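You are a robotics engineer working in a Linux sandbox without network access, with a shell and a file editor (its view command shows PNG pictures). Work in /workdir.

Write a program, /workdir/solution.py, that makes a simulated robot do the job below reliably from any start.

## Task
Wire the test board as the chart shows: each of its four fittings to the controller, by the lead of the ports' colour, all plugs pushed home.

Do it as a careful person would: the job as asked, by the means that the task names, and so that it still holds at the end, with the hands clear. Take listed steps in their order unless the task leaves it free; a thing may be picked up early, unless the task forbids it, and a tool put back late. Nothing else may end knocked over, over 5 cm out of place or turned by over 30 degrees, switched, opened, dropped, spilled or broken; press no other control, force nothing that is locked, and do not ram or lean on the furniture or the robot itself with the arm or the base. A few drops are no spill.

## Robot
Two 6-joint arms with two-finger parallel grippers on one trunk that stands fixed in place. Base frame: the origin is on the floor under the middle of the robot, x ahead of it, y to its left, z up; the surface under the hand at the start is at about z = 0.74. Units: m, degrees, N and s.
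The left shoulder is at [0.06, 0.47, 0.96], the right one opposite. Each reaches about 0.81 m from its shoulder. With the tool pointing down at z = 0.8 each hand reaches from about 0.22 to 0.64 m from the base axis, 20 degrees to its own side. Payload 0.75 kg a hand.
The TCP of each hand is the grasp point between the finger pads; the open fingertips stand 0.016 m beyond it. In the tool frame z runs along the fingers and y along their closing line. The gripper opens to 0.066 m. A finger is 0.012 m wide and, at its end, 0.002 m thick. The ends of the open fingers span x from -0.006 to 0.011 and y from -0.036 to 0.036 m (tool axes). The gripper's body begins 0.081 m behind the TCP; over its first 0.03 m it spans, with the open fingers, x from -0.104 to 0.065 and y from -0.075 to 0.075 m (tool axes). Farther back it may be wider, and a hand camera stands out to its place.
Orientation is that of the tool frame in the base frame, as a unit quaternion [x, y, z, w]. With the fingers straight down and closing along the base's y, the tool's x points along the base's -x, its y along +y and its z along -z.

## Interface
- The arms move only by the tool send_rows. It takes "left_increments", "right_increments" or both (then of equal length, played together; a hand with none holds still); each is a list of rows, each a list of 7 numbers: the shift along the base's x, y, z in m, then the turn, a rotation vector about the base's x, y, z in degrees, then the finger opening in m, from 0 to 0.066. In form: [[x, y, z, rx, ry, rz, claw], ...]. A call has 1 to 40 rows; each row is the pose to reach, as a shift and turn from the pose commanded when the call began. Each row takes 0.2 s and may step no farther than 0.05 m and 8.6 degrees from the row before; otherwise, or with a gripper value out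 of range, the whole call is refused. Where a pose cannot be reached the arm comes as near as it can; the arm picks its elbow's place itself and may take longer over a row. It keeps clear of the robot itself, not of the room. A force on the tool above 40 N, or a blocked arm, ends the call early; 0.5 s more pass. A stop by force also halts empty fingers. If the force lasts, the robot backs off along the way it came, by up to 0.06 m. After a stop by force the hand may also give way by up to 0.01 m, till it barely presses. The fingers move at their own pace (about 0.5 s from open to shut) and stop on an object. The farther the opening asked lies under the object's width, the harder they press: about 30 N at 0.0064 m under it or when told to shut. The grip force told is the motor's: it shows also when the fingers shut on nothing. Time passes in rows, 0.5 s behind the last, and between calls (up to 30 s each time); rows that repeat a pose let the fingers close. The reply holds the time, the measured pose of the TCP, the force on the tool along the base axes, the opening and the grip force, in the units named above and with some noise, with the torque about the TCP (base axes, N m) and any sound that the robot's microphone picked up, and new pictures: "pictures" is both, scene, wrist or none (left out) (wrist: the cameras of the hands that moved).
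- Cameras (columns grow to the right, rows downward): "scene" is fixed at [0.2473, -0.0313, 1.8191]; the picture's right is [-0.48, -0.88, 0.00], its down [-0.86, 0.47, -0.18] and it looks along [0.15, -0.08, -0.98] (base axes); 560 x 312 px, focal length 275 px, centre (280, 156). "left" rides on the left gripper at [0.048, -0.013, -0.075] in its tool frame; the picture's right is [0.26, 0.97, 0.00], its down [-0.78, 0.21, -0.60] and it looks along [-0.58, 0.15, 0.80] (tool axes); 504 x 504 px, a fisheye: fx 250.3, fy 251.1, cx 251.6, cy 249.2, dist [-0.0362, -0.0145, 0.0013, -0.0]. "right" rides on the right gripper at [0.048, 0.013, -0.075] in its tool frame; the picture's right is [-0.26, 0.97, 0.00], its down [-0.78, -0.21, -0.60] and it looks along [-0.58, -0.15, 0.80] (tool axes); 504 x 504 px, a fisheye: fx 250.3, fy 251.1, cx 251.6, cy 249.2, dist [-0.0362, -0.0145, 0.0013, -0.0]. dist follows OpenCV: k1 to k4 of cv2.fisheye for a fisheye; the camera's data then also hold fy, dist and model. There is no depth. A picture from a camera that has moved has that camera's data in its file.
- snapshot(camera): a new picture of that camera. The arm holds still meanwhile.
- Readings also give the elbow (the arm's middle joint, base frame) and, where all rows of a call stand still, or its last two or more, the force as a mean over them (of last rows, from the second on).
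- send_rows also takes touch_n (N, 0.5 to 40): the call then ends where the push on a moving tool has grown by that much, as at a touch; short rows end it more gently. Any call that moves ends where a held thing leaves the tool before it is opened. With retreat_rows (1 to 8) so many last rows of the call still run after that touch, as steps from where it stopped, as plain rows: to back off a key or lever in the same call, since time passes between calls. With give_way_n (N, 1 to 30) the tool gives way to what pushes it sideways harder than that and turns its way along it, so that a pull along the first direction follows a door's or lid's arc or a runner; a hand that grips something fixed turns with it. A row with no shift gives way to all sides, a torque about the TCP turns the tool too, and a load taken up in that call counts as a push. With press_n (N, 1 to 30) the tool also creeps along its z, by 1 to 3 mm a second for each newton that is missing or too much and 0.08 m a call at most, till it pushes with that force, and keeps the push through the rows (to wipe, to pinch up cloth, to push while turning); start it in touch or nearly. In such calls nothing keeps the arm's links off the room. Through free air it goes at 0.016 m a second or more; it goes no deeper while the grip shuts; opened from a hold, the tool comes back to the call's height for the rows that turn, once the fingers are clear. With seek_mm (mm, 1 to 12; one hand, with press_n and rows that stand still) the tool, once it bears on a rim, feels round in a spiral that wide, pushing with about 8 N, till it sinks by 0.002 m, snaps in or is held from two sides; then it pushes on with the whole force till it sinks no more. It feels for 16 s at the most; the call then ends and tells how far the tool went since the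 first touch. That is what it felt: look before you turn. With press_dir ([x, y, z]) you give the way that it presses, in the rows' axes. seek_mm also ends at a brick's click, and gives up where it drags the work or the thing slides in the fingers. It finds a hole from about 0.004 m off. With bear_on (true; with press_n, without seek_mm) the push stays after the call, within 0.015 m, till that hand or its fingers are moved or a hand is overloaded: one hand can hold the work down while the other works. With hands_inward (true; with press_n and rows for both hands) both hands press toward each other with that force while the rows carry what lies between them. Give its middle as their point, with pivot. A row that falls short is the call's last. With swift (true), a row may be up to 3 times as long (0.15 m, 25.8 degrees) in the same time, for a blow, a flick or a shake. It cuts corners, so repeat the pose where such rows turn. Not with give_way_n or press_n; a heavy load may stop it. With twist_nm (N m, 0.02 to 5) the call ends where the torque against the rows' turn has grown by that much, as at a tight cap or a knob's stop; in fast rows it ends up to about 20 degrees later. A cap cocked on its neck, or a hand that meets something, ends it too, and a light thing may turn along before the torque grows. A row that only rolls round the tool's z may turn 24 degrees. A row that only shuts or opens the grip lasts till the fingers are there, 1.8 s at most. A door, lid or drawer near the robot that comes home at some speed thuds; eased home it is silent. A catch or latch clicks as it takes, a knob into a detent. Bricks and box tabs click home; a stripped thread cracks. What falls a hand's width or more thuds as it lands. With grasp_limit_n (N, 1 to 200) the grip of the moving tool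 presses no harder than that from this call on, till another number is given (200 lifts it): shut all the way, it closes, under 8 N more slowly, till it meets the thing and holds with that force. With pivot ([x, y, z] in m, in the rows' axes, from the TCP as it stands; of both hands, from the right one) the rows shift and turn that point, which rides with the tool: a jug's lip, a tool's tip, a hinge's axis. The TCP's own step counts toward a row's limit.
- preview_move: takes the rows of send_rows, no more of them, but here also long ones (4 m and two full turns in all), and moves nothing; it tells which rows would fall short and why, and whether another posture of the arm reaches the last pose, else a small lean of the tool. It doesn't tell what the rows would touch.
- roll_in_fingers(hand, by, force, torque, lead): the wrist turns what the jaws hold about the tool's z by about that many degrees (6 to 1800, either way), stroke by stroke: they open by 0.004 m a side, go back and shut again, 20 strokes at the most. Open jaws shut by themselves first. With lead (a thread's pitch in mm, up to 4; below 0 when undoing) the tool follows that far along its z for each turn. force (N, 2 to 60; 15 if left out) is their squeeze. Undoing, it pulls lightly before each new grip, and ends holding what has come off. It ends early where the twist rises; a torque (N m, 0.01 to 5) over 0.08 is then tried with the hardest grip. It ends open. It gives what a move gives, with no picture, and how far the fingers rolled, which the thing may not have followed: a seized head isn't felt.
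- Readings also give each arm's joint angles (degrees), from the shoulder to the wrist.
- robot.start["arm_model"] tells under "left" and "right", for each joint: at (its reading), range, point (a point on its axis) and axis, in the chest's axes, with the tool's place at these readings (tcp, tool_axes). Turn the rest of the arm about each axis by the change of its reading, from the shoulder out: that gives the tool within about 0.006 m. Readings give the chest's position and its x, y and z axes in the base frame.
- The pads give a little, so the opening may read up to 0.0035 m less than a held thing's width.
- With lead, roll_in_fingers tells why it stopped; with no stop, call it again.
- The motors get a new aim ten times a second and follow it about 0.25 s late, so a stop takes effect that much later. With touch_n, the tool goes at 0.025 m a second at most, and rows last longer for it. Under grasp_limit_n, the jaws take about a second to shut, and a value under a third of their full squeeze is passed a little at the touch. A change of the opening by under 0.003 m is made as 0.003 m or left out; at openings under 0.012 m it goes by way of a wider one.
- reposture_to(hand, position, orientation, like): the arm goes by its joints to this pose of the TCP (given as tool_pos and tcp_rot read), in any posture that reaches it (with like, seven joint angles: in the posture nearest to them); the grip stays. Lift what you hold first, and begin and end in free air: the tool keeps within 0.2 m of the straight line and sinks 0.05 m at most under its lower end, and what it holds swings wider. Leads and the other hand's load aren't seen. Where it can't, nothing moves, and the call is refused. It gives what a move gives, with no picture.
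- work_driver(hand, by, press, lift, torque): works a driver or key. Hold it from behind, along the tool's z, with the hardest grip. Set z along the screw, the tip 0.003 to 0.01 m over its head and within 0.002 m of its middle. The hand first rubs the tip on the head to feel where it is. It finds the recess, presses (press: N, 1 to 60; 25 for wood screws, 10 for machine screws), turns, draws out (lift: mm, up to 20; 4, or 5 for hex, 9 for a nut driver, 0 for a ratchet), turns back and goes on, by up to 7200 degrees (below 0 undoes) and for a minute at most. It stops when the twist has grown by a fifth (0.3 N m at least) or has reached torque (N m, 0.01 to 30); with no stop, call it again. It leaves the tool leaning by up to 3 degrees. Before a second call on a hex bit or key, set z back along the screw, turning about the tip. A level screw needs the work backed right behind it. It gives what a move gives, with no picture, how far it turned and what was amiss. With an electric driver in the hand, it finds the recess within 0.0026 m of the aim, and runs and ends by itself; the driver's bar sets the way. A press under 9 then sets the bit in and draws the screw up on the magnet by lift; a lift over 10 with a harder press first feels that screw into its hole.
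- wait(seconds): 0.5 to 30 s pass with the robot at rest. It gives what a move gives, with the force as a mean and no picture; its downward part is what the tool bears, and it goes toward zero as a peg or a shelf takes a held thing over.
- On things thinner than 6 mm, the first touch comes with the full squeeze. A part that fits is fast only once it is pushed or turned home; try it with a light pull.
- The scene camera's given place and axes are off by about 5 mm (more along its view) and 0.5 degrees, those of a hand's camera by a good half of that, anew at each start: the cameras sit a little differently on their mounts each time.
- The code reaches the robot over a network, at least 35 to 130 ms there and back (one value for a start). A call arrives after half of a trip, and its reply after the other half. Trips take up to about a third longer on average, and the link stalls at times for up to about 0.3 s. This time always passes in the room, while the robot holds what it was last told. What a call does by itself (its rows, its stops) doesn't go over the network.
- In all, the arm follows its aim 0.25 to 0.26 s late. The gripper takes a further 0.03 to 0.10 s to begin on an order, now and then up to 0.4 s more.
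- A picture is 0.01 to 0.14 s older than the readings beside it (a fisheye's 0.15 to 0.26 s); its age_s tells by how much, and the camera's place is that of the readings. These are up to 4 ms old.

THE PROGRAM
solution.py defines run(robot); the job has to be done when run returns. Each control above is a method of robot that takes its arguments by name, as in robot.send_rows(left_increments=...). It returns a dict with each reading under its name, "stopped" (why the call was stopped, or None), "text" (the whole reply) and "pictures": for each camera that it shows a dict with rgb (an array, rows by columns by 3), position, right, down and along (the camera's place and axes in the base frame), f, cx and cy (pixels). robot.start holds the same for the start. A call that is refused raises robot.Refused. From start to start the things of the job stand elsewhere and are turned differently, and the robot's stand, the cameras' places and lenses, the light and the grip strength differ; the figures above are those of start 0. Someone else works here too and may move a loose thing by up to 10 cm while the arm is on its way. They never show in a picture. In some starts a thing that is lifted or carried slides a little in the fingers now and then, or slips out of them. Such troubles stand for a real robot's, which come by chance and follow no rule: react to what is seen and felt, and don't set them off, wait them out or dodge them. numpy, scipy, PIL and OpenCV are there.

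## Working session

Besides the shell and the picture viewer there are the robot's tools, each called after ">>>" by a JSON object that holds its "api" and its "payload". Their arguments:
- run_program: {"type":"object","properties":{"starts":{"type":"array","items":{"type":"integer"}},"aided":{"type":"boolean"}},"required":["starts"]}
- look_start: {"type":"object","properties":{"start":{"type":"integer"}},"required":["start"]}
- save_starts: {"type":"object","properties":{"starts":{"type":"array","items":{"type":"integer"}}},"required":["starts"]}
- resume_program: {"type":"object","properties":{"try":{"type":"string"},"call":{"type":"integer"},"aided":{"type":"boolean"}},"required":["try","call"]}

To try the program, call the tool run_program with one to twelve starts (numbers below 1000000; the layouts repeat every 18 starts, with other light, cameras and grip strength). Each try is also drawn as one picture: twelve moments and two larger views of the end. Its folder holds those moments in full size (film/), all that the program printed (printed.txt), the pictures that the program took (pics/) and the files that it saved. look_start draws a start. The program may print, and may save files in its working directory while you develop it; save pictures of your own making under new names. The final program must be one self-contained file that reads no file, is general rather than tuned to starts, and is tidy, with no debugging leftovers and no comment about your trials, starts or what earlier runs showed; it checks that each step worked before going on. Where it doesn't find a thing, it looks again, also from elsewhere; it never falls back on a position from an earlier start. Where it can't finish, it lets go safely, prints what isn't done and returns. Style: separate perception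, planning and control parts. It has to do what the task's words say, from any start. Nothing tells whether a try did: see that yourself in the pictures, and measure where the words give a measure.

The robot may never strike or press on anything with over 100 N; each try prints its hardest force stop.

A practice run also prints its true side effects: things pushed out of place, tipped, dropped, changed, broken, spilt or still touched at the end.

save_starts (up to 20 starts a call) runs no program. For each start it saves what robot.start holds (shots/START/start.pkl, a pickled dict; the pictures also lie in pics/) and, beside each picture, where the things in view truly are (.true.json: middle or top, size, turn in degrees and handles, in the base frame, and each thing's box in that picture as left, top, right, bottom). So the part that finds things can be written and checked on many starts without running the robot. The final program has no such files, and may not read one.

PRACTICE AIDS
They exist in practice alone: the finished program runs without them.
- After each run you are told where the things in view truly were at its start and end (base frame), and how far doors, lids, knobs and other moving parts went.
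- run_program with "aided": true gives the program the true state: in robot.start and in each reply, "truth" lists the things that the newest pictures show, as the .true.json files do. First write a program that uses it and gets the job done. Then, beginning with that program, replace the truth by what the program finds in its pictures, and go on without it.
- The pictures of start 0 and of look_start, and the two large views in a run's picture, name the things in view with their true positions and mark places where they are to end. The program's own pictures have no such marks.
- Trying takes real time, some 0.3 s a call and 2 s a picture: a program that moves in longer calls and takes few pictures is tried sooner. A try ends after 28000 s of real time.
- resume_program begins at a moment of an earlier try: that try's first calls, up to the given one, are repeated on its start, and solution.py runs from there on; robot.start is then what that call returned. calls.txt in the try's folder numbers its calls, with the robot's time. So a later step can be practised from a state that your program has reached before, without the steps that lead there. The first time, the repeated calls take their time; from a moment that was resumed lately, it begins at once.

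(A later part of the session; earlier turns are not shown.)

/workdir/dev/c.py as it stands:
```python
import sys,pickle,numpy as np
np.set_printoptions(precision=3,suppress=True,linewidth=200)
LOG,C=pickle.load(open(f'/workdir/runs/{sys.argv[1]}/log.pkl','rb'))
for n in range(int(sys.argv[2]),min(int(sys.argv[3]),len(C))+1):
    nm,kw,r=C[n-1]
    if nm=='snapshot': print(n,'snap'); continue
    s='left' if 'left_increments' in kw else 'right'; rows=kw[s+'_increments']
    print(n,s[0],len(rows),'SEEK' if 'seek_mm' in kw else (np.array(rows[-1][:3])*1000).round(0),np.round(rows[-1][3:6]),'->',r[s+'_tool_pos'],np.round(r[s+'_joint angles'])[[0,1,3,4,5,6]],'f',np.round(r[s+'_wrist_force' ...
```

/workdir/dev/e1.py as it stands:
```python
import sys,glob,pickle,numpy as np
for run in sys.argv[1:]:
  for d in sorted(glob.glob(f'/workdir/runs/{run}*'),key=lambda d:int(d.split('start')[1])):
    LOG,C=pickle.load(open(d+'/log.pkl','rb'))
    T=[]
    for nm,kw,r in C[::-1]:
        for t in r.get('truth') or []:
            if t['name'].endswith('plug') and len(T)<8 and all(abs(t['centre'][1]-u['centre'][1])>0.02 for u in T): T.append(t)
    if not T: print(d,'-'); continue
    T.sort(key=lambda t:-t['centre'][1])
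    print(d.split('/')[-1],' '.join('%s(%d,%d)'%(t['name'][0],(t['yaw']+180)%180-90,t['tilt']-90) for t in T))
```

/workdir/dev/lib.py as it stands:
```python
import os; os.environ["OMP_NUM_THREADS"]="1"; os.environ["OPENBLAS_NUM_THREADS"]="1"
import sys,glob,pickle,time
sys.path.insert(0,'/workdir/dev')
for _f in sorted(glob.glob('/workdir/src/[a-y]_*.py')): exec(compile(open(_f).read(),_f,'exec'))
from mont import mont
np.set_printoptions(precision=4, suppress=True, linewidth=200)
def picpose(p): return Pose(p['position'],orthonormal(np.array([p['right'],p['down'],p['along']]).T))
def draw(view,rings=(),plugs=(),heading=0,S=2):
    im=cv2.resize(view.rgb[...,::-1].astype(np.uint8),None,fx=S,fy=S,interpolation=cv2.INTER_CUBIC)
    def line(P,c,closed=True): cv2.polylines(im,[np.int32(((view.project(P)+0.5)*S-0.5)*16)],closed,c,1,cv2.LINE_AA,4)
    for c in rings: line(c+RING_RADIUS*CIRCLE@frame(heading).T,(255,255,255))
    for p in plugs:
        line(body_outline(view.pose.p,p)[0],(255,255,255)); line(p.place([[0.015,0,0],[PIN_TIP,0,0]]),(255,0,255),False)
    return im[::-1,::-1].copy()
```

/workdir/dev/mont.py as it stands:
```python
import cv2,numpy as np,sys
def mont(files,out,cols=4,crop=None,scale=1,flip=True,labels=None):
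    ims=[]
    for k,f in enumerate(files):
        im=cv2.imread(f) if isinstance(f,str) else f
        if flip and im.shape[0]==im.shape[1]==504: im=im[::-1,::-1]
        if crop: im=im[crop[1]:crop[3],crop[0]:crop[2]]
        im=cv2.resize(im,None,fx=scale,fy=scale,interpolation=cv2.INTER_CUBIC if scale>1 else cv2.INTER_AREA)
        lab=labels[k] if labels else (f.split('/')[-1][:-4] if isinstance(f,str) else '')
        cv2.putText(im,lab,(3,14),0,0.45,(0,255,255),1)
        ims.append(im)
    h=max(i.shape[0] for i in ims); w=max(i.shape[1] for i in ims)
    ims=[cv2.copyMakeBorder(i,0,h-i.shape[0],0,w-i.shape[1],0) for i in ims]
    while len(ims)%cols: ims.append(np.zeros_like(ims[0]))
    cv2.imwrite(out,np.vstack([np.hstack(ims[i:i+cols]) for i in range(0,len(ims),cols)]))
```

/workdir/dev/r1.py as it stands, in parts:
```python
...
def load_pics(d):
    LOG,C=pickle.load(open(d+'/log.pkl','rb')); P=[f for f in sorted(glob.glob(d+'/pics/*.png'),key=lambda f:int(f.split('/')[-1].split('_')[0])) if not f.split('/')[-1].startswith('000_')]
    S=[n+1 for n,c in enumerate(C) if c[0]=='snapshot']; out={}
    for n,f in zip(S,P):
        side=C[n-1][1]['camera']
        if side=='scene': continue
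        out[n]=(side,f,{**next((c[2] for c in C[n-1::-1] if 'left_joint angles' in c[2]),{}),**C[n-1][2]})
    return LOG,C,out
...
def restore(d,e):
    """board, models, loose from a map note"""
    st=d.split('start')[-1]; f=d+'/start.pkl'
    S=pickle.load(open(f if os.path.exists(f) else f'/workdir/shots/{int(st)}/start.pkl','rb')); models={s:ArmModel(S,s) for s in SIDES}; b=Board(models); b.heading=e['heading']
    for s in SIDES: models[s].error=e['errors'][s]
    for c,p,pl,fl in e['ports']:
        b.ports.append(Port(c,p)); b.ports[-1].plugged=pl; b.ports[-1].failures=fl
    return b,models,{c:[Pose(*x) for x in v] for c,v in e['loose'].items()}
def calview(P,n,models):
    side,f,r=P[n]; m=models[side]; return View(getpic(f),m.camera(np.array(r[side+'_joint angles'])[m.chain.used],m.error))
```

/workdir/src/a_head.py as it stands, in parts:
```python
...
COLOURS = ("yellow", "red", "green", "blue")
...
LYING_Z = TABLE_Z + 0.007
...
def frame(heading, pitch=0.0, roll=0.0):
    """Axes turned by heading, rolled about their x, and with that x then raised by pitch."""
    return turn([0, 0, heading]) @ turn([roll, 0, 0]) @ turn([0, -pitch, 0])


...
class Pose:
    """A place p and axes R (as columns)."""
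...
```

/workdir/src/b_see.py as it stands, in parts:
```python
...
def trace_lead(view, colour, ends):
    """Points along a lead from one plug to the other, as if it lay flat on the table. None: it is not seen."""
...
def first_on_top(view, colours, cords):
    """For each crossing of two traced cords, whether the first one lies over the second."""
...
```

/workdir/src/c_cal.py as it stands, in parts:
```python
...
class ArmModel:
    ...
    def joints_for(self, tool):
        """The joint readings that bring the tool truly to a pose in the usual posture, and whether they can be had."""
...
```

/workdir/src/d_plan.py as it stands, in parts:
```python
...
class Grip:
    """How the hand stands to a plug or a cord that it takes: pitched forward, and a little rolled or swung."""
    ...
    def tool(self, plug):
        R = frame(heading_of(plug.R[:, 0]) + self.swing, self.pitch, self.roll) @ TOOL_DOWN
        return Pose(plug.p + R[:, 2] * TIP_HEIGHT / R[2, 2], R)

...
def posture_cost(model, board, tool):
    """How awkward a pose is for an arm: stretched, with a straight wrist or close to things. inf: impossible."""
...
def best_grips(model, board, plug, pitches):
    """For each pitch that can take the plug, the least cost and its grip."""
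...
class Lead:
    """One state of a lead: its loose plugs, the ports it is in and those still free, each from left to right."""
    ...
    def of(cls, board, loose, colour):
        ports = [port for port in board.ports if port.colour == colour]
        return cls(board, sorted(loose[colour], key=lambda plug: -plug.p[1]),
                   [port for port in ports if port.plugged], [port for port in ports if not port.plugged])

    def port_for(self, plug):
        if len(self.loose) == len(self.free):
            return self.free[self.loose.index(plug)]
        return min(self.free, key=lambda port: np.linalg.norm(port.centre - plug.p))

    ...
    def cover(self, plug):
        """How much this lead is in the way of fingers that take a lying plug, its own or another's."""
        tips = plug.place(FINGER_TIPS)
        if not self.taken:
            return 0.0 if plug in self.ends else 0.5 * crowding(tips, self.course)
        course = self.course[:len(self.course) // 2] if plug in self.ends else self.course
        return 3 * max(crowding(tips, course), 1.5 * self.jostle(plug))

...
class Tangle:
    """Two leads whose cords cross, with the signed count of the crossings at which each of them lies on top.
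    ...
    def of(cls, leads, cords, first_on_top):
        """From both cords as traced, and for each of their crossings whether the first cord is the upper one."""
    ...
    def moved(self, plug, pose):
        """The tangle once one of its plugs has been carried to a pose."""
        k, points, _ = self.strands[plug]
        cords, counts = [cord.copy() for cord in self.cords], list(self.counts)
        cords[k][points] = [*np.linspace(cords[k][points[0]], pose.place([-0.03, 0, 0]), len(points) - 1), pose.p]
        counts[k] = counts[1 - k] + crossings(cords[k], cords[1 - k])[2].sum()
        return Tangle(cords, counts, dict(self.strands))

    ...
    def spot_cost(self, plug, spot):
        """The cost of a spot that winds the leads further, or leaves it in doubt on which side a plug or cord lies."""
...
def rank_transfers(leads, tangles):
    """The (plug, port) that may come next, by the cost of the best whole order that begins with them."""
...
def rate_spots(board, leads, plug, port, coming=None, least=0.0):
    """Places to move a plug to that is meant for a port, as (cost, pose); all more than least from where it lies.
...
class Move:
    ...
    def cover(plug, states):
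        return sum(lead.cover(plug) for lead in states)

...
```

>>> {"api": "run_program", "payload": {"starts": [8,10,15,16], "aided": true}}

```text
start 8: the program ran to its end; ended at 715 s after 459 calls; force stops 0; side effects: none; picture: runs/023_start8/film.png
truly, at the start (base frame, m): red lead middle [0.292, -0.03, 0.744]; red plug middle [0.366, 0.063, 0.747], turned -55.0 degrees; red plug middle [0.402, 0.014, 0.747], turned -54.0 degrees; yellow lead middle [0.342, 0.233, 0.743]; yellow plug middle [0.413, 0.329, 0.747], turned -51.0 degrees; yellow plug middle [0.45, 0.282, 0.747], turned -51.0 degrees; blue lead middle [0.296, -0.182, 0.743]; blue plug middle [0.412, -0.208, 0.747], turned -88.0 degrees; blue plug middle [0.41, -0.148, 0.747], turned -88.0 degrees; green lead middle [0.275, -0.058, 0.746]; green plug middle [0.381, -0.105, 0.747], turned -98.0 degrees; green plug middle [0.395, -0.049, 0.747], turned -95.0 degrees
truly, at the end (base frame, m): red lead middle [0.422, 0.141, 0.775]; red plug middle [0.479, 0.309, 0.779], turned -89.0 degrees; red plug middle [0.479, 0.035, 0.779], turned -89.0 degrees; yellow lead middle [0.367, 0.142, 0.758]; yellow plug middle [0.479, 0.2, 0.778], turned -90.0 degrees; yellow plug middle [0.479, 0.085, 0.778], turned -91.0 degrees; blue lead middle [0.368, -0.123, 0.759]; blue plug middle [0.479, -0.18, 0.779], turned -90.0 degrees; blue plug middle [0.479, -0.065, 0.779], turned -90.0 degrees; green lead middle [0.419, -0.127, 0.78]; green plug middle [0.479, -0.015, 0.779], turned -91.0 degrees; green plug middle [0.479, -0.29, 0.779], turned -91.0 degrees; brown box lid flap middle [0.375, 0.583, 0.741], turned to 0.0 degrees (shut 90.0, open 0.0); brown box lid middle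 [0.375, 0.684, 0.741], turned to 0.0 degrees (shut 90.0, open 0.0); brown box left lid wing middle [0.486, 0.681, 0.741], turned to 0.0 degrees (shut 90.0, open 0.0)
truly, parts that move: brown box lid flap turns from 90 (shut) to 0 (open) degrees: 0 at the start, 0 to 0 on the way, 0 at the end; brown box lid turns from 90 (shut) to 0 (open) degrees: 0 at the start, 0 to 0 on the way, 0 at the end; brown box right lid wing turns from 90 (shut) to 0 (open) degrees: 0 at the start, 0 to 0 on the way, 0 at the end; brown box left lid wing turns from 90 (shut) to 0 (open) degrees: 0 at the start, 0 to 0 on the way, 0 at the end; brown box right back ear turns from 90 (shut) to 0 (open) degrees: 0 at the start, 0 to 0 on the way, 0 at the end

start 10: the program ran to its end; ended at 699 s after 470 calls; force stops 0; side effects: none; picture: runs/023_start10/film.png
truly, at the start (base frame, m): red lead middle [0.342, -0.026, 0.745]; red plug middle [0.42, 0.069, 0.747], turned -53.0 degrees; red plug middle [0.449, 0.016, 0.747], turned -52.0 degrees; yellow lead middle [0.283, 0.259, 0.743]; yellow plug middle [0.399, 0.284, 0.747], turned -93.0 degrees; yellow plug middle [0.397, 0.224, 0.747], turned -93.0 degrees; blue lead middle [0.325, -0.139, 0.743]; blue plug middle [0.414, -0.217, 0.747], turned -118.0 degrees; blue plug middle [0.442, -0.164, 0.747], turned -118.0 degrees; green lead middle [0.311, -0.049, 0.744]; green plug middle [0.424, -0.086, 0.747], turned -96.0 degrees; green plug middle [0.427, -0.028, 0.747], turned -92.0 degrees; wiring chart middle [0.755, 0.072, 0.873], turned -92.0 degrees
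truly, at the end (base frame, m): red lead middle [0.391, 0.173, 0.766]; red plug middle [0.479, 0.31, 0.779], turned -91.0 degrees; red plug middle [0.479, 0.035, 0.779], turned -90.0 degrees; yellow lead middle [0.368, 0.142, 0.758]; yellow plug middle [0.479, 0.2, 0.778], turned -91.0 degrees; yellow plug middle [0.479, 0.085, 0.779], turned -90.0 degrees; blue lead middle [0.368, -0.122, 0.757]; blue plug middle [0.479, -0.18, 0.778], turned -90.0 degrees; blue plug middle [0.479, -0.065, 0.779], turned -90.0 degrees; green lead middle [0.391, -0.152, 0.764]; green plug middle [0.479, -0.29, 0.778], turned -91.0 degrees; green plug middle [0.479, -0.015, 0.779], turned -90.0 degrees; brown box lid flap middle [0.375, 0.583, 0.741], turned to 0.0 degrees (shut 90.0, open 0.0); brown box right lid wing middle [0.264, 0.681, 0.741], turned to 0.0 degrees (shut 90.0, open 0.0); brown box lid middle [0.375, 0.684, 0.741], turned to 0.0 degrees (shut 90.0, open 0.0); brown box left lid wing middle [0.486, 0.681, 0.741], turned to 0.0 degrees (shut 90.0, open 0.0)
truly, parts that move: brown box lid flap turns from 90 (shut) to 0 (open) degrees: 0 at the start, 0 to 0 on the way, 0 at the end; brown box lid turns from 90 (shut) to 0 (open) degrees: 0 at the start, 0 to 0 on the way, 0 at the end; brown box right lid wing turns from 90 (shut) to 0 (open) degrees: 0 at the start, 0 to 0 on the way, 0 at the end; brown box left lid wing turns from 90 (shut) to 0 (open) degrees: 0 at the start, 0 to 0 on the way, 0 at the end; brown box back wall turns from 90 (shut) to 0 (open) degrees: -0 at the start, -0 to -0 on the way, -0 at the end

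start 15: the program ran to its end; ended at 591 s after 404 calls; force stops 0; side effects: none; picture: runs/023_start15/film.png
truly, at the start (base frame, m): red lead middle [0.372, 0.054, 0.743]; red plug middle [0.456, 0.138, 0.747], turned -65.0 degrees; red plug middle [0.485, 0.084, 0.747], turned -55.0 degrees; yellow lead middle [0.261, 0.185, 0.743]; yellow plug middle [0.356, 0.256, 0.747], turned -68.0 degrees; yellow plug middle [0.379, 0.201, 0.747], turned -68.0 degrees; blue lead middle [0.347, -0.057, 0.744]; blue plug middle [0.424, -0.149, 0.747], turned -123.0 degrees; blue plug middle [0.458, -0.098, 0.747], turned -125.0 degrees; green lead middle [0.294, 0.032, 0.745]; green plug middle [0.409, -0.02, 0.747], turned -99.0 degrees; green plug middle [0.404, 0.06, 0.747], turned -102.0 degrees
truly, at the end (base frame, m): red lead middle [0.441, 0.223, 0.763]; red plug middle [0.529, 0.36, 0.778], turned -90.0 degrees; red plug middle [0.529, 0.085, 0.779], turned -90.0 degrees; yellow lead middle [0.418, 0.194, 0.759]; yellow plug middle [0.529, 0.25, 0.778], turned -90.0 degrees; yellow plug middle [0.529, 0.135, 0.779], turned -90.0 degrees; blue lead middle [0.418, -0.072, 0.757]; blue plug middle [0.529, -0.13, 0.779], turned -90.0 degrees; blue plug middle [0.529, -0.015, 0.778], turned -89.0 degrees; green lead middle [0.442, -0.101, 0.765]; green plug middle [0.529, -0.24, 0.779], turned -90.0 degrees; green plug middle [0.529, 0.035, 0.778], turned -90.0 degrees; brown box lid flap middle [0.425, 0.633, 0.741], turned to 0.0 degrees (shut 90.0, open 0.0); brown box lid middle [0.425, 0.734, 0.741], turned to 0.0 degrees (shut 90.0, open 0.0)
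truly, parts that move: brown box lid flap turns from 90 (shut) to 0 (open) degrees: 0 at the start, 0 to 0 on the way, 0 at the end; brown box right lid wing turns from 90 (shut) to 0 (open) degrees: 0 at the start, 0 to 0 on the way, 0 at the end; brown box lid turns from 90 (shut) to 0 (open) degrees: 0 at the start, 0 to 0 on the way, 0 at the end; brown box left lid wing turns from 90 (shut) to 0 (open) degrees: 0 at the start, 0 to 0 on the way, 0 at the end

start 16: the program ran to its end; ended at 1220 s after 778 calls; force stops 35, the hardest at 48 N; side effects: none; picture: runs/023_start16/film.png
truly, at the start (base frame, m): red lead middle [0.336, 0.248, 0.744]; red plug middle [0.451, 0.228, 0.747], turned -112.0 degrees; red plug middle [0.43, 0.172, 0.747], turned -116.0 degrees; yellow lead middle [0.315, 0.338, 0.744]; yellow plug middle [0.4, 0.423, 0.747], turned -58.0 degrees; yellow plug middle [0.428, 0.371, 0.747], turned -62.0 degrees; blue lead middle [0.329, -0.098, 0.743]; blue plug middle [0.409, -0.186, 0.747], turned -123.0 degrees; blue plug middle [0.442, -0.136, 0.747], turned -123.0 degrees; green lead middle [0.33, 0.036, 0.743]; green plug middle [0.448, 0.031, 0.747], turned -78.0 degrees; green plug middle [0.436, 0.09, 0.747], turned -78.0 degrees; wiring chart middle [0.722, 0.183, 0.873], turned -87.0 degrees
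truly, at the end (base frame, m): red lead middle [0.379, 0.221, 0.756]; red plug middle [0.475, 0.231, 0.749], turned -144.0 degrees; red plug middle [0.479, 0.135, 0.779], turned -91.0 degrees; yellow lead middle [0.37, 0.247, 0.775]; yellow plug middle [0.479, 0.185, 0.779], turned 97.0 degrees; yellow plug middle [0.479, 0.3, 0.779], turned 94.0 degrees; blue lead middle [0.368, -0.023, 0.759]; blue plug middle [0.479, -0.08, 0.778], turned -90.0 degrees; blue plug middle [0.479, 0.035, 0.779], turned -89.0 degrees; green lead middle [0.392, -0.051, 0.765]; green plug middle [0.479, -0.19, 0.779], turned -90.0 degrees; green plug middle [0.479, 0.085, 0.779], turned -90.0 degrees; brown box lid middle [0.375, 0.784, 0.741], turned to 0.0 degrees (shut 90.0, open 0.0)
truly, parts that move: brown box lid flap turns from 90 (shut) to 0 (open) degrees: 0 at the start, 0 to 0 on the way, 0 at the end; brown box right lid wing turns from 90 (shut) to 0 (open) degrees: 0 at the start, 0 to 0 on the way, 0 at the end; brown box lid turns from 90 (shut) to 0 (open) degrees: 0 at the start, 0 to 0 on the way, 0 at the end; brown box left lid wing turns from 90 (shut) to 0 (open) degrees: 0 at the start, 0 to 0 on the way, 0 at the end
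not plugged: ['red']
```

```bash
cd /workdir; python3 dev/s.py 023 all; python3 dev/e1.py 023
```

```text
023_start8 458 KNOT@24(rg 4 -1 -1 4) 
  24 g396,-44,-4>-9 r20 c13~ LAY@36([0.353, -0.01, 0.747] 0.423 12.545) h? h KNOT@48(rg 3 -1 0 0) 
  48 y447,288,39>90 l25 c0 +12 y:0.0 KNOT@86(rg 3 -1 0 0) 
  86 y411,333,53>204 l25 c0 +15 y:0.8 KNOT@121(rg 3 -1 0 0) 
  121 r397,14,40>39 r25 c2 +12 r:-1.2 KNOT@157(rg 4 0 0 0) 
  157 g389,-96,-44>-287 r30 c5~ LAY@169([0.355, -0.137, 0.747] 0.179 5.325) h? h? h KNOT@183(rg 4 0 0 0) 
  183 b410,-150,4>-63 r25 c0 +15 b:-1.3 KNOT@219(rg 4 0 0 0) 
  219 b415,-204,-26>-178 r25 c0 +15 b:-1.1 KNOT@254(rg 4 0 0 0) 
  254 g466,9,-7>-13 l30 c1 DRAW@258(green 3.9 2.5 0.094 10) CORDW@264(0.003) LAY@265([0.384, -0.013, 0.747] 0.088 1.204) h KNOT@275(rg 4 0 0 0) 
  275 r388,115,35>313 l25 c1 DRAW@278(red 5.4 0.6 0.046 10) CORDW@284(0.002) LAY@285([0.408, 0.15, 0.747] 0.095 4.618) h NOTRACE@295(('red', 'green')) 
  295 g358,-18,-30>-13 r25 c1 +15 g:-1.4 KNOT@335(rg 2 0 0 0) 
  335 g469,19,-30>-288 r20 c9 DRAW@339(green 11.6 8.9 0.094 20) CORDW@346(0.002) LAY@347([0.409, -0.125, 0.747] 0.089 1.203) h NOTRACE@358(('red', 'green')) 
  358 g351,-63,-109>-288 r15 c3 +15 g:-1.0 KNOT@397(rg 2 -1 -1 4) 
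  397 r414,158,21>312 l25 c1 TRACKED@401(red 0.0) MOVED@401(red) KNOT@405(rg 2 -1 -1 4) 
  405 r366,121,68>312 l20 c0 +15 r:-1.0 r:-1.3 y:0.5 y:-0.1 r:-1.1 g:-1.1 b:-1.0 b:-1.1 g:-1.3 END@458(8 ) ## 
023_start10 469 KNOT@46(rg 4 -2 -2 16) 
  50 g433,-33,-2>-19 r30 c6~ LAY@61([0.388, -0.006, 0.747] -0.227 6.169) h? h? h KNOT@75(rg 3 -2 -1 4) 
  75 r453,12,38>32 r30 c7~ LAY@87([0.388, -0.143, 0.747] -0.17 6.723) h KNOT@97(rg 2 -1 -1 0) 
  97 y403,222,-3>82 l15 c1 +15 y:-0.8 KNOT@137(rg 2 -1 -1 0) 
  137 y409,277,45>198 l25 c0 +15 y:1.2 KNOT@178(rg 2 -1 -1 0) 
  178 g424,-91,-14>-292 r25 c0 TRACKED@181(green 0.716) +15 g:0.6 h KNOT@216(rg 3 1 0 0) 
  216 g361,-63,55>-17 r20 c2~ DRAW@219(green 5.2 11.8 0.04 10) LAY@229([0.389, -0.117, 0.747] -0.01 1.898) h KNOT@239(rg 1 1 0 0) 
  239 r429,-165,42>34 r20 c5 +12 r:-1.3 NOTRACE@275(('red', 'green')) 
  275 b467,-144,-16>-66 r25 c0 +12 b:-0.8 NOTRACE@312(('red', 'green')) 
  312 b419,-219,-26>-182 r25 c0 +15 b:0.5 NOTRACE@348(('red', 'green')) 
  348 r468,50,-17>309 l25 c0 DRAW@352(red 7.4 2.0 0.064 20) CORDW@359(0.003) LAY@360([0.414, 0.147, 0.747] 0.066 0.89) h KNOT@371(rg 0 0 0 0) 
  371 r410,158,11>309 l25 c0 +15 r:-0.4 KNOT@409(rg 0 0 0 0) 
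  409 g393,-120,54>-16 r20 c2 TRACKED@412(green 0.0) MOVED@412(green) KNOT@415(rg 0 0 0 0) 
  415 g326,-83,91>-16 r25 c1 +15 g:-0.8 r:-1.4 g:-0.4 b:-0.8 b:0.3 g:0.0 r:-0.6 y:0.9 y:-1.0 END@469(8 ) ## 
023_start15 403 KNOT@25(rg 1 0 1 0) KNOT@29(gb 2 -1 -1 0) 
  29 r460,141,26>368 l30 c6~ LAY@41([0.485, 0.206, 0.747] 0.223 6.57) h KNOT@51(rg 1 0 1 0) KNOT@53(gb 2 -1 -1 0) 
  53 b463,-94,-36>-6 r30 c2 +15 b:0.6 KNOT@92(rg 1 0 1 0) KNOT@94(gb 1 -1 0 0) 
  94 y381,205,23>144 l25 c0 +12 y:-0.4 h KNOT@132(rg 1 0 1 0) KNOT@134(gb 1 -1 0 0) 
  134 y358,271,66>260 l25 c0 +12 y:0.6 KNOT@168(rg 1 0 1 0) KNOT@170(gb 1 -1 0 0) 
  170 b428,-142,-33>-122 r25 c0 +15 b:-0.4 KNOT@208(rg 1 0 1 0) KNOT@210(gb 1 -1 0 0) 
  210 g408,99,7>43 l30 c2~ DRAW@213(green 4.4 1.9 0.082 10) CORDW@219(0.003) LAY@220([0.432, 0.041, 0.747] 0.785 1.948) h KNOT@230(rg 0 0 0 0) KNOT@232(gb 0 0 0 0) 
  232 r496,90,4>92 l25 c0 +12 r:0.0 KNOT@267(rg 0 0 0 0) KNOT@269(gb 0 0 0 0) 
  269 g430,43,-4>43 l30 c1 +12 g:0.4 h KNOT@308(rg 2 0 0 0) KNOT@310(gb 1 -1 0 0) 
  310 r485,213,19>370 l25 c1 +12 r:0.8 KNOT@346(rg 0 0 0 0) KNOT@348(gb 1 -1 0 0) 
  348 g380,-69,-54>-232 r20 c0 +12 g:-0.2 b:0.8 b:-0.7 g:-0.4 r:0.5 y:0.0 y:-0.7 r:-0.4 g:0.3 END@403(8 ) ## 
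023_start16 777 KNOT@25(yr 2 -1 -1 0) 
  25 g447,27,11>-194 r30 c2~ LAY@39([0.408, -0.031, 0.747] -0.32 0.738) h KNOT@50(yr 2 -1 -1 0) 
  50 g422,84,17>82 l25 c0 +15 g:-0.9 KNOT@87(yr 2 -1 -1 0) 
  87 y401,421,32>298 l30 c10~ LAY@100([0.352, 0.136, 0.747] -0.213 7.568) h? h? h? h? SS KNOT@120(yr 2 1 1 0) 
  120 r427,170,-26>134 l20 c2 +12 r:-0.3 KNOT@155(yr 4 -1 -1 0) 
  155 b439,-140,-35>33 r30 c2 +15 b:-0.1 KNOT@195(yr 4 -1 -1 0) 
  195 y405,336,48>299 l25 c1 +12 y:-1.1 h KNOT@234(yr 4 -1 -1 0) 
  234 b408,-187,-50>-81 r25 c0 +15 b:0.1 KNOT@273(yr 4 -1 -1 0) 
  273 g415,-30,-28>-191 r25 c1 +12 g:-1.1 KNOT@314(yr 4 -1 -1 0) 
  314 y383,105,-60>184 l20 c2 +12 y:-0.5 KNOT@350(yr 3 0 -1 0) 
  350 r472,230,-57>410 l20 c4 SETBACK@356(the left hand was stopped: stopped in row 3 (left hand): the) h KNOT@362(yr 3 0 -1 0) 
  362 r474,230,-57>410 l20 c4 SETBACK@368(the left hand was stopped: stopped in row 3 (left hand): the) h KNOT@374(yr 3 0 -1 0) 
  374 r474,230,-57>410 l20 c4 SETBACK@380(the left hand was stopped: stopped in row 3 (left hand): the) h KNOT@386(yr 3 0 -1 0) 
  386 r474,230,-57>410 l20 c4 SETBACK@392(the left hand was stopped: stopped in row 3 (left hand): the) h? h KNOT@400(yr 3 0 -1 0) 
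  400 r474,230,-57>410 l20 c4 SETBACK@406(the left hand was stopped: stopped in row 3 (left hand): the) h KNOT@412(yr 3 0 -1 0) 
  412 r474,230,-57>410 l20 c4 SETBACK@418(the left hand was stopped: stopped in row 3 (left hand): the) h KNOT@424(yr 3 0 -1 0) 
  424 r474,230,-56>410 l20 c4 SETBACK@432(the left hand was stopped: stopped in row 3 (left hand): the) h KNOT@438(yr 5 0 -1 0) 
  438 r474,230,-57>410 l20 c4 SETBACK@443(the left hand was stopped: stopped in row 3 (left hand): the) h KNOT@449(yr 3 0 -1 0) 
  449 r474,230,-57>410 l20 c4 SETBACK@455(the left hand was stopped: stopped in row 3 (left hand): the) h KNOT@461(yr 3 0 -1 0) 
  461 r474,230,-57>410 l20 c4 SETBACK@465(the left hand was stopped: stopped in row 4 (left hand): the) h KNOT@471(yr 3 0 -1 0) 
  471 r470,237,-58>410 l20 c4 SETBACK@477(the left hand was stopped: stopped in row 3 (left hand): the) h KNOT@483(yr 3 0 -1 0) 
  483 r474,231,-56>410 l20 c4 SETBACK@489(the left hand was stopped: stopped in row 3 (left hand): the) h KNOT@495(yr 3 0 -1 0) 
  495 r474,230,-57>410 l20 c4 SETBACK@501(the left hand was stopped: stopped in row 3 (left hand): the) h KNOT@507(yr 3 0 -1 0) 
  507 r474,230,-57>410 l20 c4 SETBACK@513(the left hand was stopped: stopped in row 3 (left hand): the) h KNOT@519(yr 3 0 -1 0) 
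  519 r474,230,-57>410 l20 c4 SETBACK@525(the left hand was stopped: stopped in row 3 (left hand): the) h KNOT@531(yr 3 0 -1 0) 
  531 r474,230,-57>410 l20 c4 SETBACK@539(the left hand was stopped: stopped in row 3 (left hand): the) h KNOT@545(yr 3 0 -1 0) 
  545 r474,231,-56>410 l20 c4 SETBACK@551(the left hand was stopped: stopped in row 3 (left hand): the) h KNOT@557(yr 3 0 -1 0) 
  557 r474,230,-57>410 l20 c4 SETBACK@565(the left hand was stopped: stopped in row 7 (left hand): the) h KNOT@571(yr 3 0  ## not plugged: ['red'] / 
023_start8 r(1,0) y(0,3) y(-1,2) r(1,0) g(-1,0) b(0,1) b(0,1) g(-1,0)
023_start10 r(-1,0) y(-1,3) y(0,0) r(0,0) g(0,1) b(0,1) b(0,3) g(-1,3)
023_start15 r(0,2) y(0,2) y(0,1) r(0,1) g(0,2) b(1,3) b(0,1) g(0,1)
023_start16 y(4,-1) r(-54,-6) y(7,0) r(-1,1) g(0,0) b(1,1) b(0,1) g(0,0)
```

View /workdir/runs/023_start16/film.png

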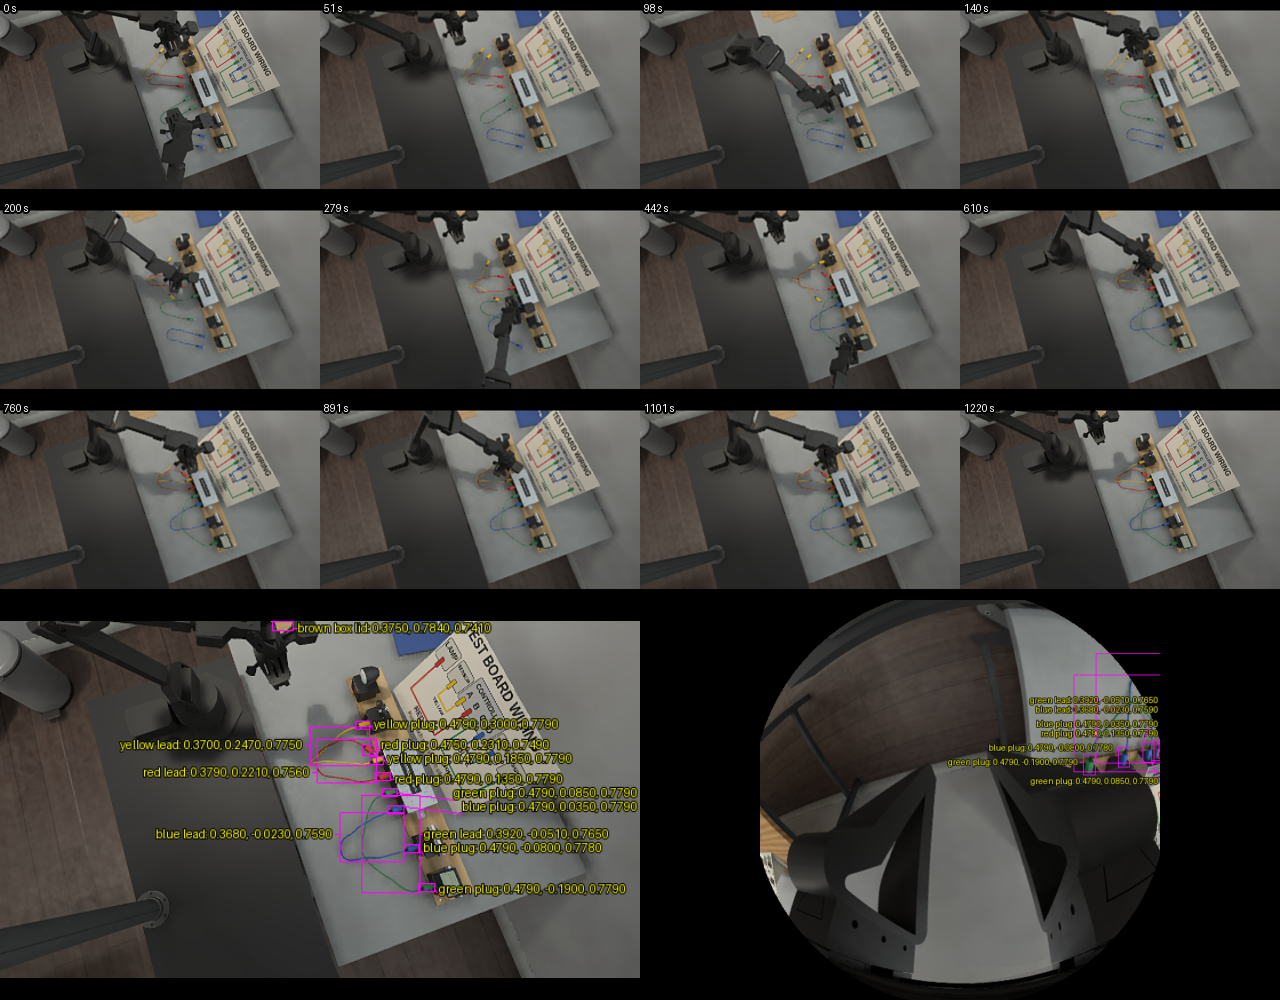

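```bash
cd /workdir; cat dev/t2.py dev/t1.py dev/r1.py dev/m.py; python3 dev/c.py runs/023_start16 350 358
```

```text
from t1 import *
d='runs/'+sys.argv[1]; LOG,C,P=load_pics(d); M=[e for e in LOG if e['tag']=='map']; b,models,_=restore(d,M[-1]); T=[]; yc=float(sys.argv[2])
for n in map(int,sys.argv[3:]):
    v=calview(P,n,models); im=top(v,0.2,0.52,yc-.17,yc+.17); cv2.putText(im,'%d'%n,(3,14),0,.5,(0,255,255),1); T.append(im[:457,:485])
while len(T)%3: T.append(T[0]*0)
cv2.imwrite('tmp/a.png',np.vstack([np.hstack(T[i:i+3]) for i in range(0,len(T),3)]))
from r1 import *
def top(v,x0,x1,y0,y1,res=0.0007,z=0.744):
    X,Y=np.meshgrid(np.arange(x1,x0,-res),np.arange(y1,y0,-res),indexing='ij')
    u=v.project(np.stack([X,Y,np.full_like(X,z)],-1)).astype(np.float32)
    return cv2.remap(np.clip(v.rgb[...,::-1]*1.3,0,255).astype(np.uint8),u[...,0],u[...,1],cv2.INTER_CUBIC)
if __name__=='__main__':
    T=[]
    for run,n,yc in (('018_start10',66,0.03),('019_start10',44,0.03),('019_start10',46,0.03),('019_start10',79,0.03),('019_start10',193,0.0),('019_start10',321,0.0)):
        LOG,C,P=load_pics('runs/'+run); pic=getpic(P[n][1]); v=View(pic,picpose(pic))
        im=top(v,0.2,0.5,yc-.16,yc+.16); cv2.putText(im,'%s %d'%(run,n),(3,14),0,.5,(0,255,255),1); T.append(im[:428,:457])
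    cv2.imwrite('tmp/a.png',np.vstack([np.hstack(T[:3]),np.hstack(T[3:])]))
from lib import *
import json
from PIL import Image
def load_pics(d):
    LOG,C=pickle.load(open(d+'/log.pkl','rb')); P=[f for f in sorted(glob.glob(d+'/pics/*.png'),key=lambda f:int(f.split('/')[-1].split('_')[0])) if not f.split('/')[-1].startswith('000_')]
    S=[n+1 for n,c in enumerate(C) if c[0]=='snapshot']; out={}
    for n,f in zip(S,P):
        side=C[n-1][1]['camera']
        if side=='scene': continue
        out[n]=(side,f,{**next((c[2] for c in C[n-1::-1] if 'left_joint angles' in c[2]),{}),**C[n-1][2]})
    return LOG,C,out
def getpic(f):
    j=json.load(open(f[:-4]+'.json')); j['rgb']=np.array(Image.open(f).convert('RGB')); return j
if __name__=='__main__':
    d='runs/'+sys.argv[1]; LOG,C,P=load_pics(d)
    print(os.listdir(d+'/pics')[5:10], open(P[min(P)][1][:-4]+'.json').read()[:600])
    for n in sorted(P)[:int(sys.argv[2])]:
        side,f,r=P[n]; pic=getpic(f); v=View(pic,picpose(pic))
        print(n,side,[(c[0],p.round(3).tolist()) for c,p in find_rings(v,0)])
def restore(d,e):
    """board, models, loose from a map note"""
    st=d.split('start')[-1]; f=d+'/start.pkl'
    S=pickle.load(open(f if os.path.exists(f) else f'/workdir/shots/{int(st)}/start.pkl','rb')); models={s:ArmModel(S,s) for s in SIDES}; b=Board(models); b.heading=e['heading']
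    for s in SIDES: models[s].error=e['errors'][s]
    for c,p,pl,fl in e['ports']:
        b.ports.append(Port(c,p)); b.ports[-1].plugged=pl; b.ports[-1].failures=fl
    return b,models,{c:[Pose(*x) for x in v] for c,v in e['loose'].items()}
def calview(P,n,models):
    side,f,r=P[n]; m=models[side]; return View(getpic(f),m.camera(np.array(r[side+'_joint angles'])[m.chain.used],m.error))
import sys,pickle,glob; sys.path.insert(0,'/workdir/dev')
from mont import mont
# m.py RUN:a-b ...  -> montage of the pictures taken in those calls
F=[];L=[]
for arg in sys.argv[1:]:
    run,rng=arg.split(':'); r,st=run.split('_'); d=f'/workdir/runs/{r}_start{st}'
    LOG,C=pickle.load(open(d+'/log.pkl','rb')); P=[f for f in sorted(glob.glob(d+'/pics/*.png'),key=lambda f:int(f.split('/')[-1].split('_')[0])) if not f.split('/')[-1].startswith('000_')]
    S=[n+1 for n,c in enumerate(C) if c[0]=='snapshot']
    for part in rng.split(','):
        a,b=(part.split('-')*2)[:2]
        for n,f in zip(S,P):
            if int(a)<=n<=int(b): F.append(f); L.append(f's{st} c{n}')
cols=4 if len(F)>6 else 3
mont(F,'/workdir/tmp/a.png',cols=cols,scale=0.75 if cols==4 else 0.9,labels=L,crop=(10,60,494,504)); print(L)Traceback (most recent call last):
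  File "/workdir/dev/c.py", line 3, in <module>
    LOG,C=pickle.load(open(f'/workdir/runs/{sys.argv[1]}/log.pkl','rb'))
                      ~~~~^^^^^^^^^^^^^^^^^^^^^^^^^^^^^^^^^^^^^^^^^^^^^
FileNotFoundError: [Errno 2] No such file or directory: '/workdir/runs/runs/023_start16/log.pkl'
```

```bash
cd /workdir; python3 dev/c.py 023_start16 350 358; python3 dev/t2.py 023_start16 0.26 25 87 120 155 234 350
```

```text
350 snap
351 l 13 [  25.   27. -126.] [ -7. -17. -56.] -> [0.4623, 0.2438, 0.8585] [ 24.  20. 106.  18.  39. -45.] f [ 1. -1.  3.] 0.0278 525.5  
352 l 3 [  0.  -2. -27.] [ 1. -2. -0.] -> [0.4637, 0.2441, 0.83] [ 25.  23. 108.  18.  32. -46.] f [1. 0. 3.] 0.0278 526.7  
353 snap
354 l 4 [ 14. -15. -44.] [-1. -1.  4.] -> [0.4788, 0.2266, 0.7971] [ 27.  29. 106.  20.  25. -44.] f [-11.   3.  19.] 0.0278 528.5  
355 l 3 [-10.  13. -19.] [2. 3. 0.] -> [0.4789, 0.2272, 0.7961] [ 27.  29. 105.  19.  25. -44.] f [-11.   2.  25.] 0.0278 529.7  
356 l 3 [ -6.   4. -12.] [0. 2. 1.] -> [0.4786, 0.2263, 0.7968] [ 27.  29. 105.  19.  25. -44.] f [-2.  1.  3.] 0.0278 531.0  stopped in row 3 (left hand): the force 
357 l 4 [-8. 12. 31.] [-0. -0.  0.] -> [0.4725, 0.2358, 0.822] [ 26.  25. 107.  18.  28. -43.] f [ 7. -4. -4.] 0.0278 532.5  
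358 l 3 [ 6. -3. 39.] [-0. -1. -1.] -> [0.4737, 0.235, 0.8565] [ 26.  21. 105.  16.  34. -41.] f [-1.  1. -5.] 0.0278 533.7  
```

View /workdir/tmp/a.png

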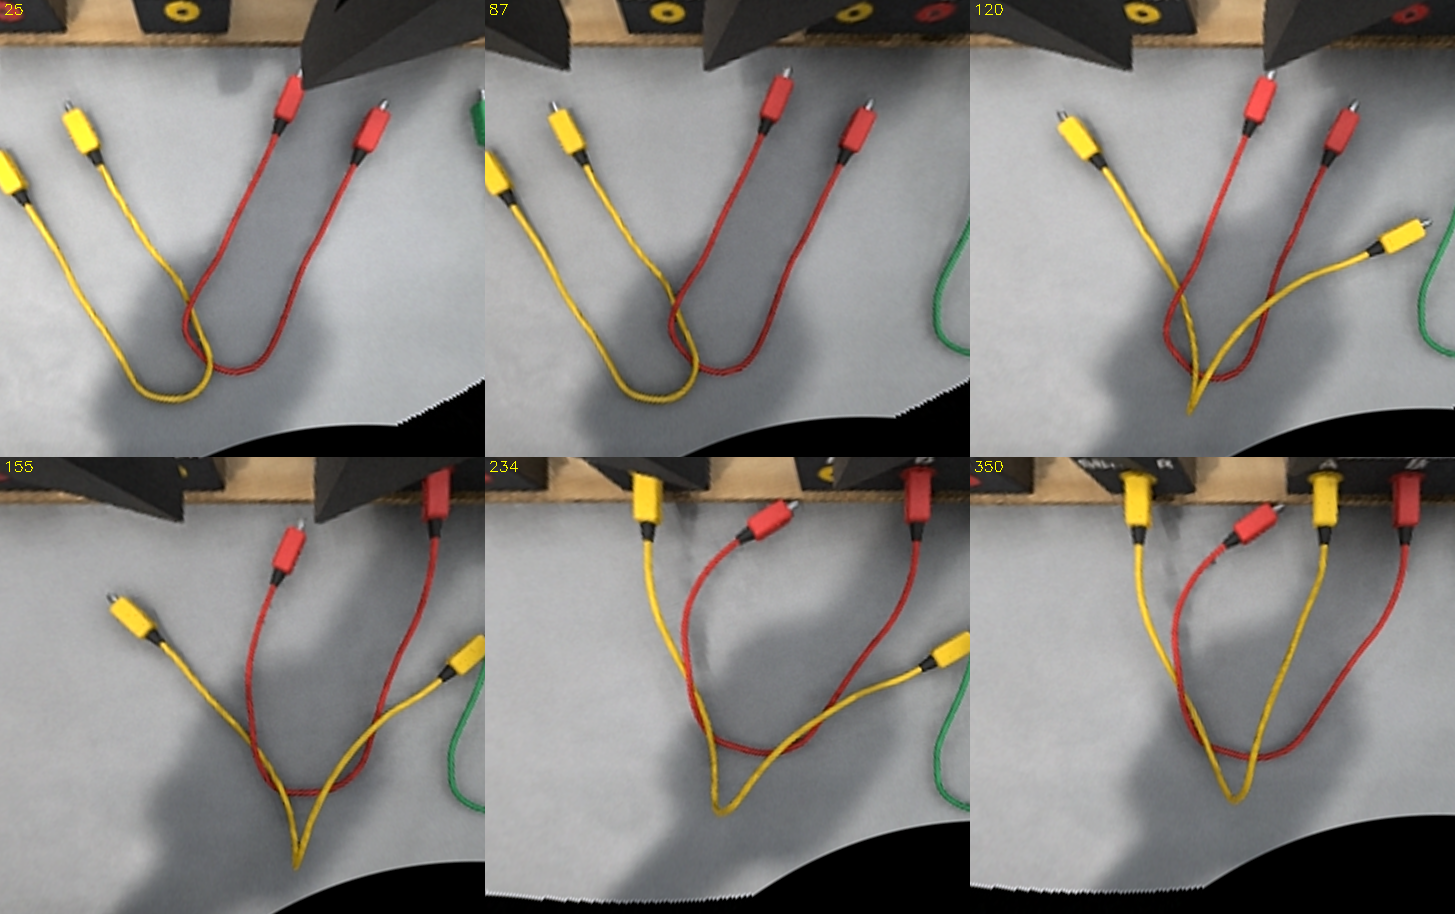

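```bash
cd /workdir; cat dev/lib.py; cat > dev/t7.py <<'EOF'
from t1 import *
def show(p): return '%d,%d'%(p.p[0]*1000,p.p[1]*1000)
def state(d,n):
    LOG,C,P=load_pics(d); M=[e for e in LOG if e['tag']=='map' and e['n']<=n]; b,models,loose=restore(d,M[-1]); leads=[Lead.of(b,loose,c) for c in COLOURS]; TG=[]
    for e in LOG:
        if e['tag']!='KNOT' or not (M[-2]['n'] if len(M)>1 else 0)<e['n']<=M[-1]['n']: continue
        v=calview(P,e['n'],models); cs=[next(c for c in COLOURS if c[0]==k) for k in e['a'][0]]; L=[leads[COLOURS.index(c)] for c in cs]; R=[trace_lead(v,c,l.ends) for c,l in zip(cs,L)]
        TG.append(Tangle.of(L,R,first_on_top(v,cs,R)))
    return b,models,loose,leads,TG
if __name__=='__main__':
    b,models,loose,leads,TG=state('runs/023_start16',87)
    print([(show(p),b.ports.index(q)) for p,q in rank_transfers(leads,TG)])
    plug,port=rank_transfers(leads,TG)[0]
    after=[l.steps.get((plug,port),l) for l in leads]
    y=leads[0].loose[0]; print([round(sum(l.cover(p) for l in after),1) for p in leads[0].loose])
    S=rate_spots(b,leads,y,leads[0].port_for(y),after,0.02)
    for c,s in S[:14]:
        t=TG[0]; a=t.moved(y,s)
        print(show(s),round(c,1),round(t.spot_cost(y,s),1),a.counts,a.cost, round(best_grips(models['left'],b,s,[20])[0][0],1))
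EOF
python3 dev/t7.py
```

```text
import os; os.environ["OMP_NUM_THREADS"]="1"; os.environ["OPENBLAS_NUM_THREADS"]="1"
import sys,glob,pickle,time
sys.path.insert(0,'/workdir/dev')
for _f in sorted(glob.glob('/workdir/src/[a-y]_*.py')): exec(compile(open(_f).read(),_f,'exec'))
from mont import mont
np.set_printoptions(precision=4, suppress=True, linewidth=200)
def picpose(p): return Pose(p['position'],orthonormal(np.array([p['right'],p['down'],p['along']]).T))
def draw(view,rings=(),plugs=(),heading=0,S=2):
    im=cv2.resize(view.rgb[...,::-1].astype(np.uint8),None,fx=S,fy=S,interpolation=cv2.INTER_CUBIC)
    def line(P,c,closed=True): cv2.polylines(im,[np.int32(((view.project(P)+0.5)*S-0.5)*16)],closed,c,1,cv2.LINE_AA,4)
    for c in rings: line(c+RING_RADIUS*CIRCLE@frame(heading).T,(255,255,255))
    for p in plugs:
        line(body_outline(view.pose.p,p)[0],(255,255,255)); line(p.place([[0.015,0,0],[PIN_TIP,0,0]]),(255,0,255),False)
    return im[::-1,::-1].copy()
[('448,225', 0), ('439,-139', 5), ('428,369', 2), ('400,421', 1), ('405,-190', 6), ('427,169', 3), ('414,-31', 7)]
[np.float64(3.0), np.float64(0.6)]
408,473 0.6 0.0 [np.int64(-1), np.int64(-1)] 0.0 9.4
408,485 0.7 0.0 [np.int64(-1), np.int64(-1)] 0.0 8.7
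408,460 0.7 0.0 [np.int64(-1), np.int64(-1)] 0.0 9.4
383,460 0.8 0.0 [np.int64(-1), np.int64(-1)] 0.0 9.3Traceback (most recent call last):
  File "/workdir/dev/t7.py", line 19, in <module>
    print(show(s),round(c,1),round(t.spot_cost(y,s),1),a.counts,a.cost, round(best_grips(models['left'],b,s,[20])[0][0],1))
                                                                              ~~~~~~~~~~~~~~~~~~~~~~~~~~~~~~~~~~~^^^
IndexError: list index out of range
```

```bash
cd /workdir; cat > dev/t8.py <<'EOF'
from t7 import *
b,models,loose,leads,TG=state('runs/023_start16',87)
m=models['left']
for pl in [leads[0].loose[0],Pose([.408,.473,LYING_Z],frame(0)),Pose([.383,.46,LYING_Z],frame(0)),Pose([.408,.473,LYING_Z],frame(30)),Pose([.408,.473,LYING_Z],frame(-20))]:
    print(show(pl))
    for p in (-10,0,10,20,30):
        t=Grip(p).tool(pl); print('  ',p,m.joints_for(t)[0].round(0),round(posture_cost(m,b,t),1))
print(m.chain.points, m.chain.low, m.chain.high)
EOF
python3 dev/t8.py
```

```text
400,421
   -10 [  5.  28. 115.   8.  43.  32.] inf
   0 [  9.  25. 122.  -1.  32.  42.] inf
   10 [ 13.  22. 128. -19.  22.  62.] inf
   20 [ 18.  22. 134. -53.  18. 100.] 3.7
   30 [ 23.  23. 138. -88.  23. 139.] 3.5
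408,473
   -10 [  0.  30. 112.  -1.  47.   1.] inf
   0 [  0.  25. 121.  -1.  33.   1.] inf
   10 [ -0.  22. 129.  -1.  18.   1.] inf
   20 [ -0.  20. 137.   3.   2.  -3.] inf
   30 [  -0.   21.  144.  174.   13. -173.] inf
383,460
   -10 [  2.  27. 118.  -1.  43.   3.] inf
   0 [  2.  22. 127.  -1.  30.   3.] 1.1
   10 [  3.  19. 135.  -2.  15.   5.] 3.6
   20 [  3.  18. 142. -76.  -1.  79.] inf
   30 [   3.   19.  149. -176.   16.  177.] inf
408,473
   -10 [ -3.  29. 114.   5.  45.  24.] inf
   0 [  0.  25. 121.  -1.  33.  31.] inf
   10 [  3.  22. 128. -15.  20.  47.] inf
   20 [  7.  21. 135. -56.  13.  91.] inf
   30 [  12.   22.  140. -106.   18.  144.] inf
408,473
   -10 [  2.  30. 113.  -5.  46. -14.] inf
   0 [  0.  25. 121.  -1.  33. -19.] inf
   10 [ -2.  22. 129.  10.  19. -31.] inf
   20 [ -5.  21. 136.  55.   9. -78.] inf
   30 [  -9.   21.  142.  123.   16. -149.] inf
[[0.06   0.47   0.9119]
 [0.06   0.47   0.9599]
 [0.1148 0.4369 1.259 ]
 [0.2857 0.3338 1.2473]
 [0.3712 0.2822 1.2414]
 [0.3693 0.2834 1.1367]] [-175. -104.    2. -175. -105. -175.] [175.  70. 178. 175. 126. 175.]
```

```bash
cd /workdir; python3 dev/m.py 023_10:275,239 023_8:295,358,397,405
```

```text
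['s10 c275', 's10 c239', 's8 c295', 's8 c358', 's8 c397', 's8 c405']
```

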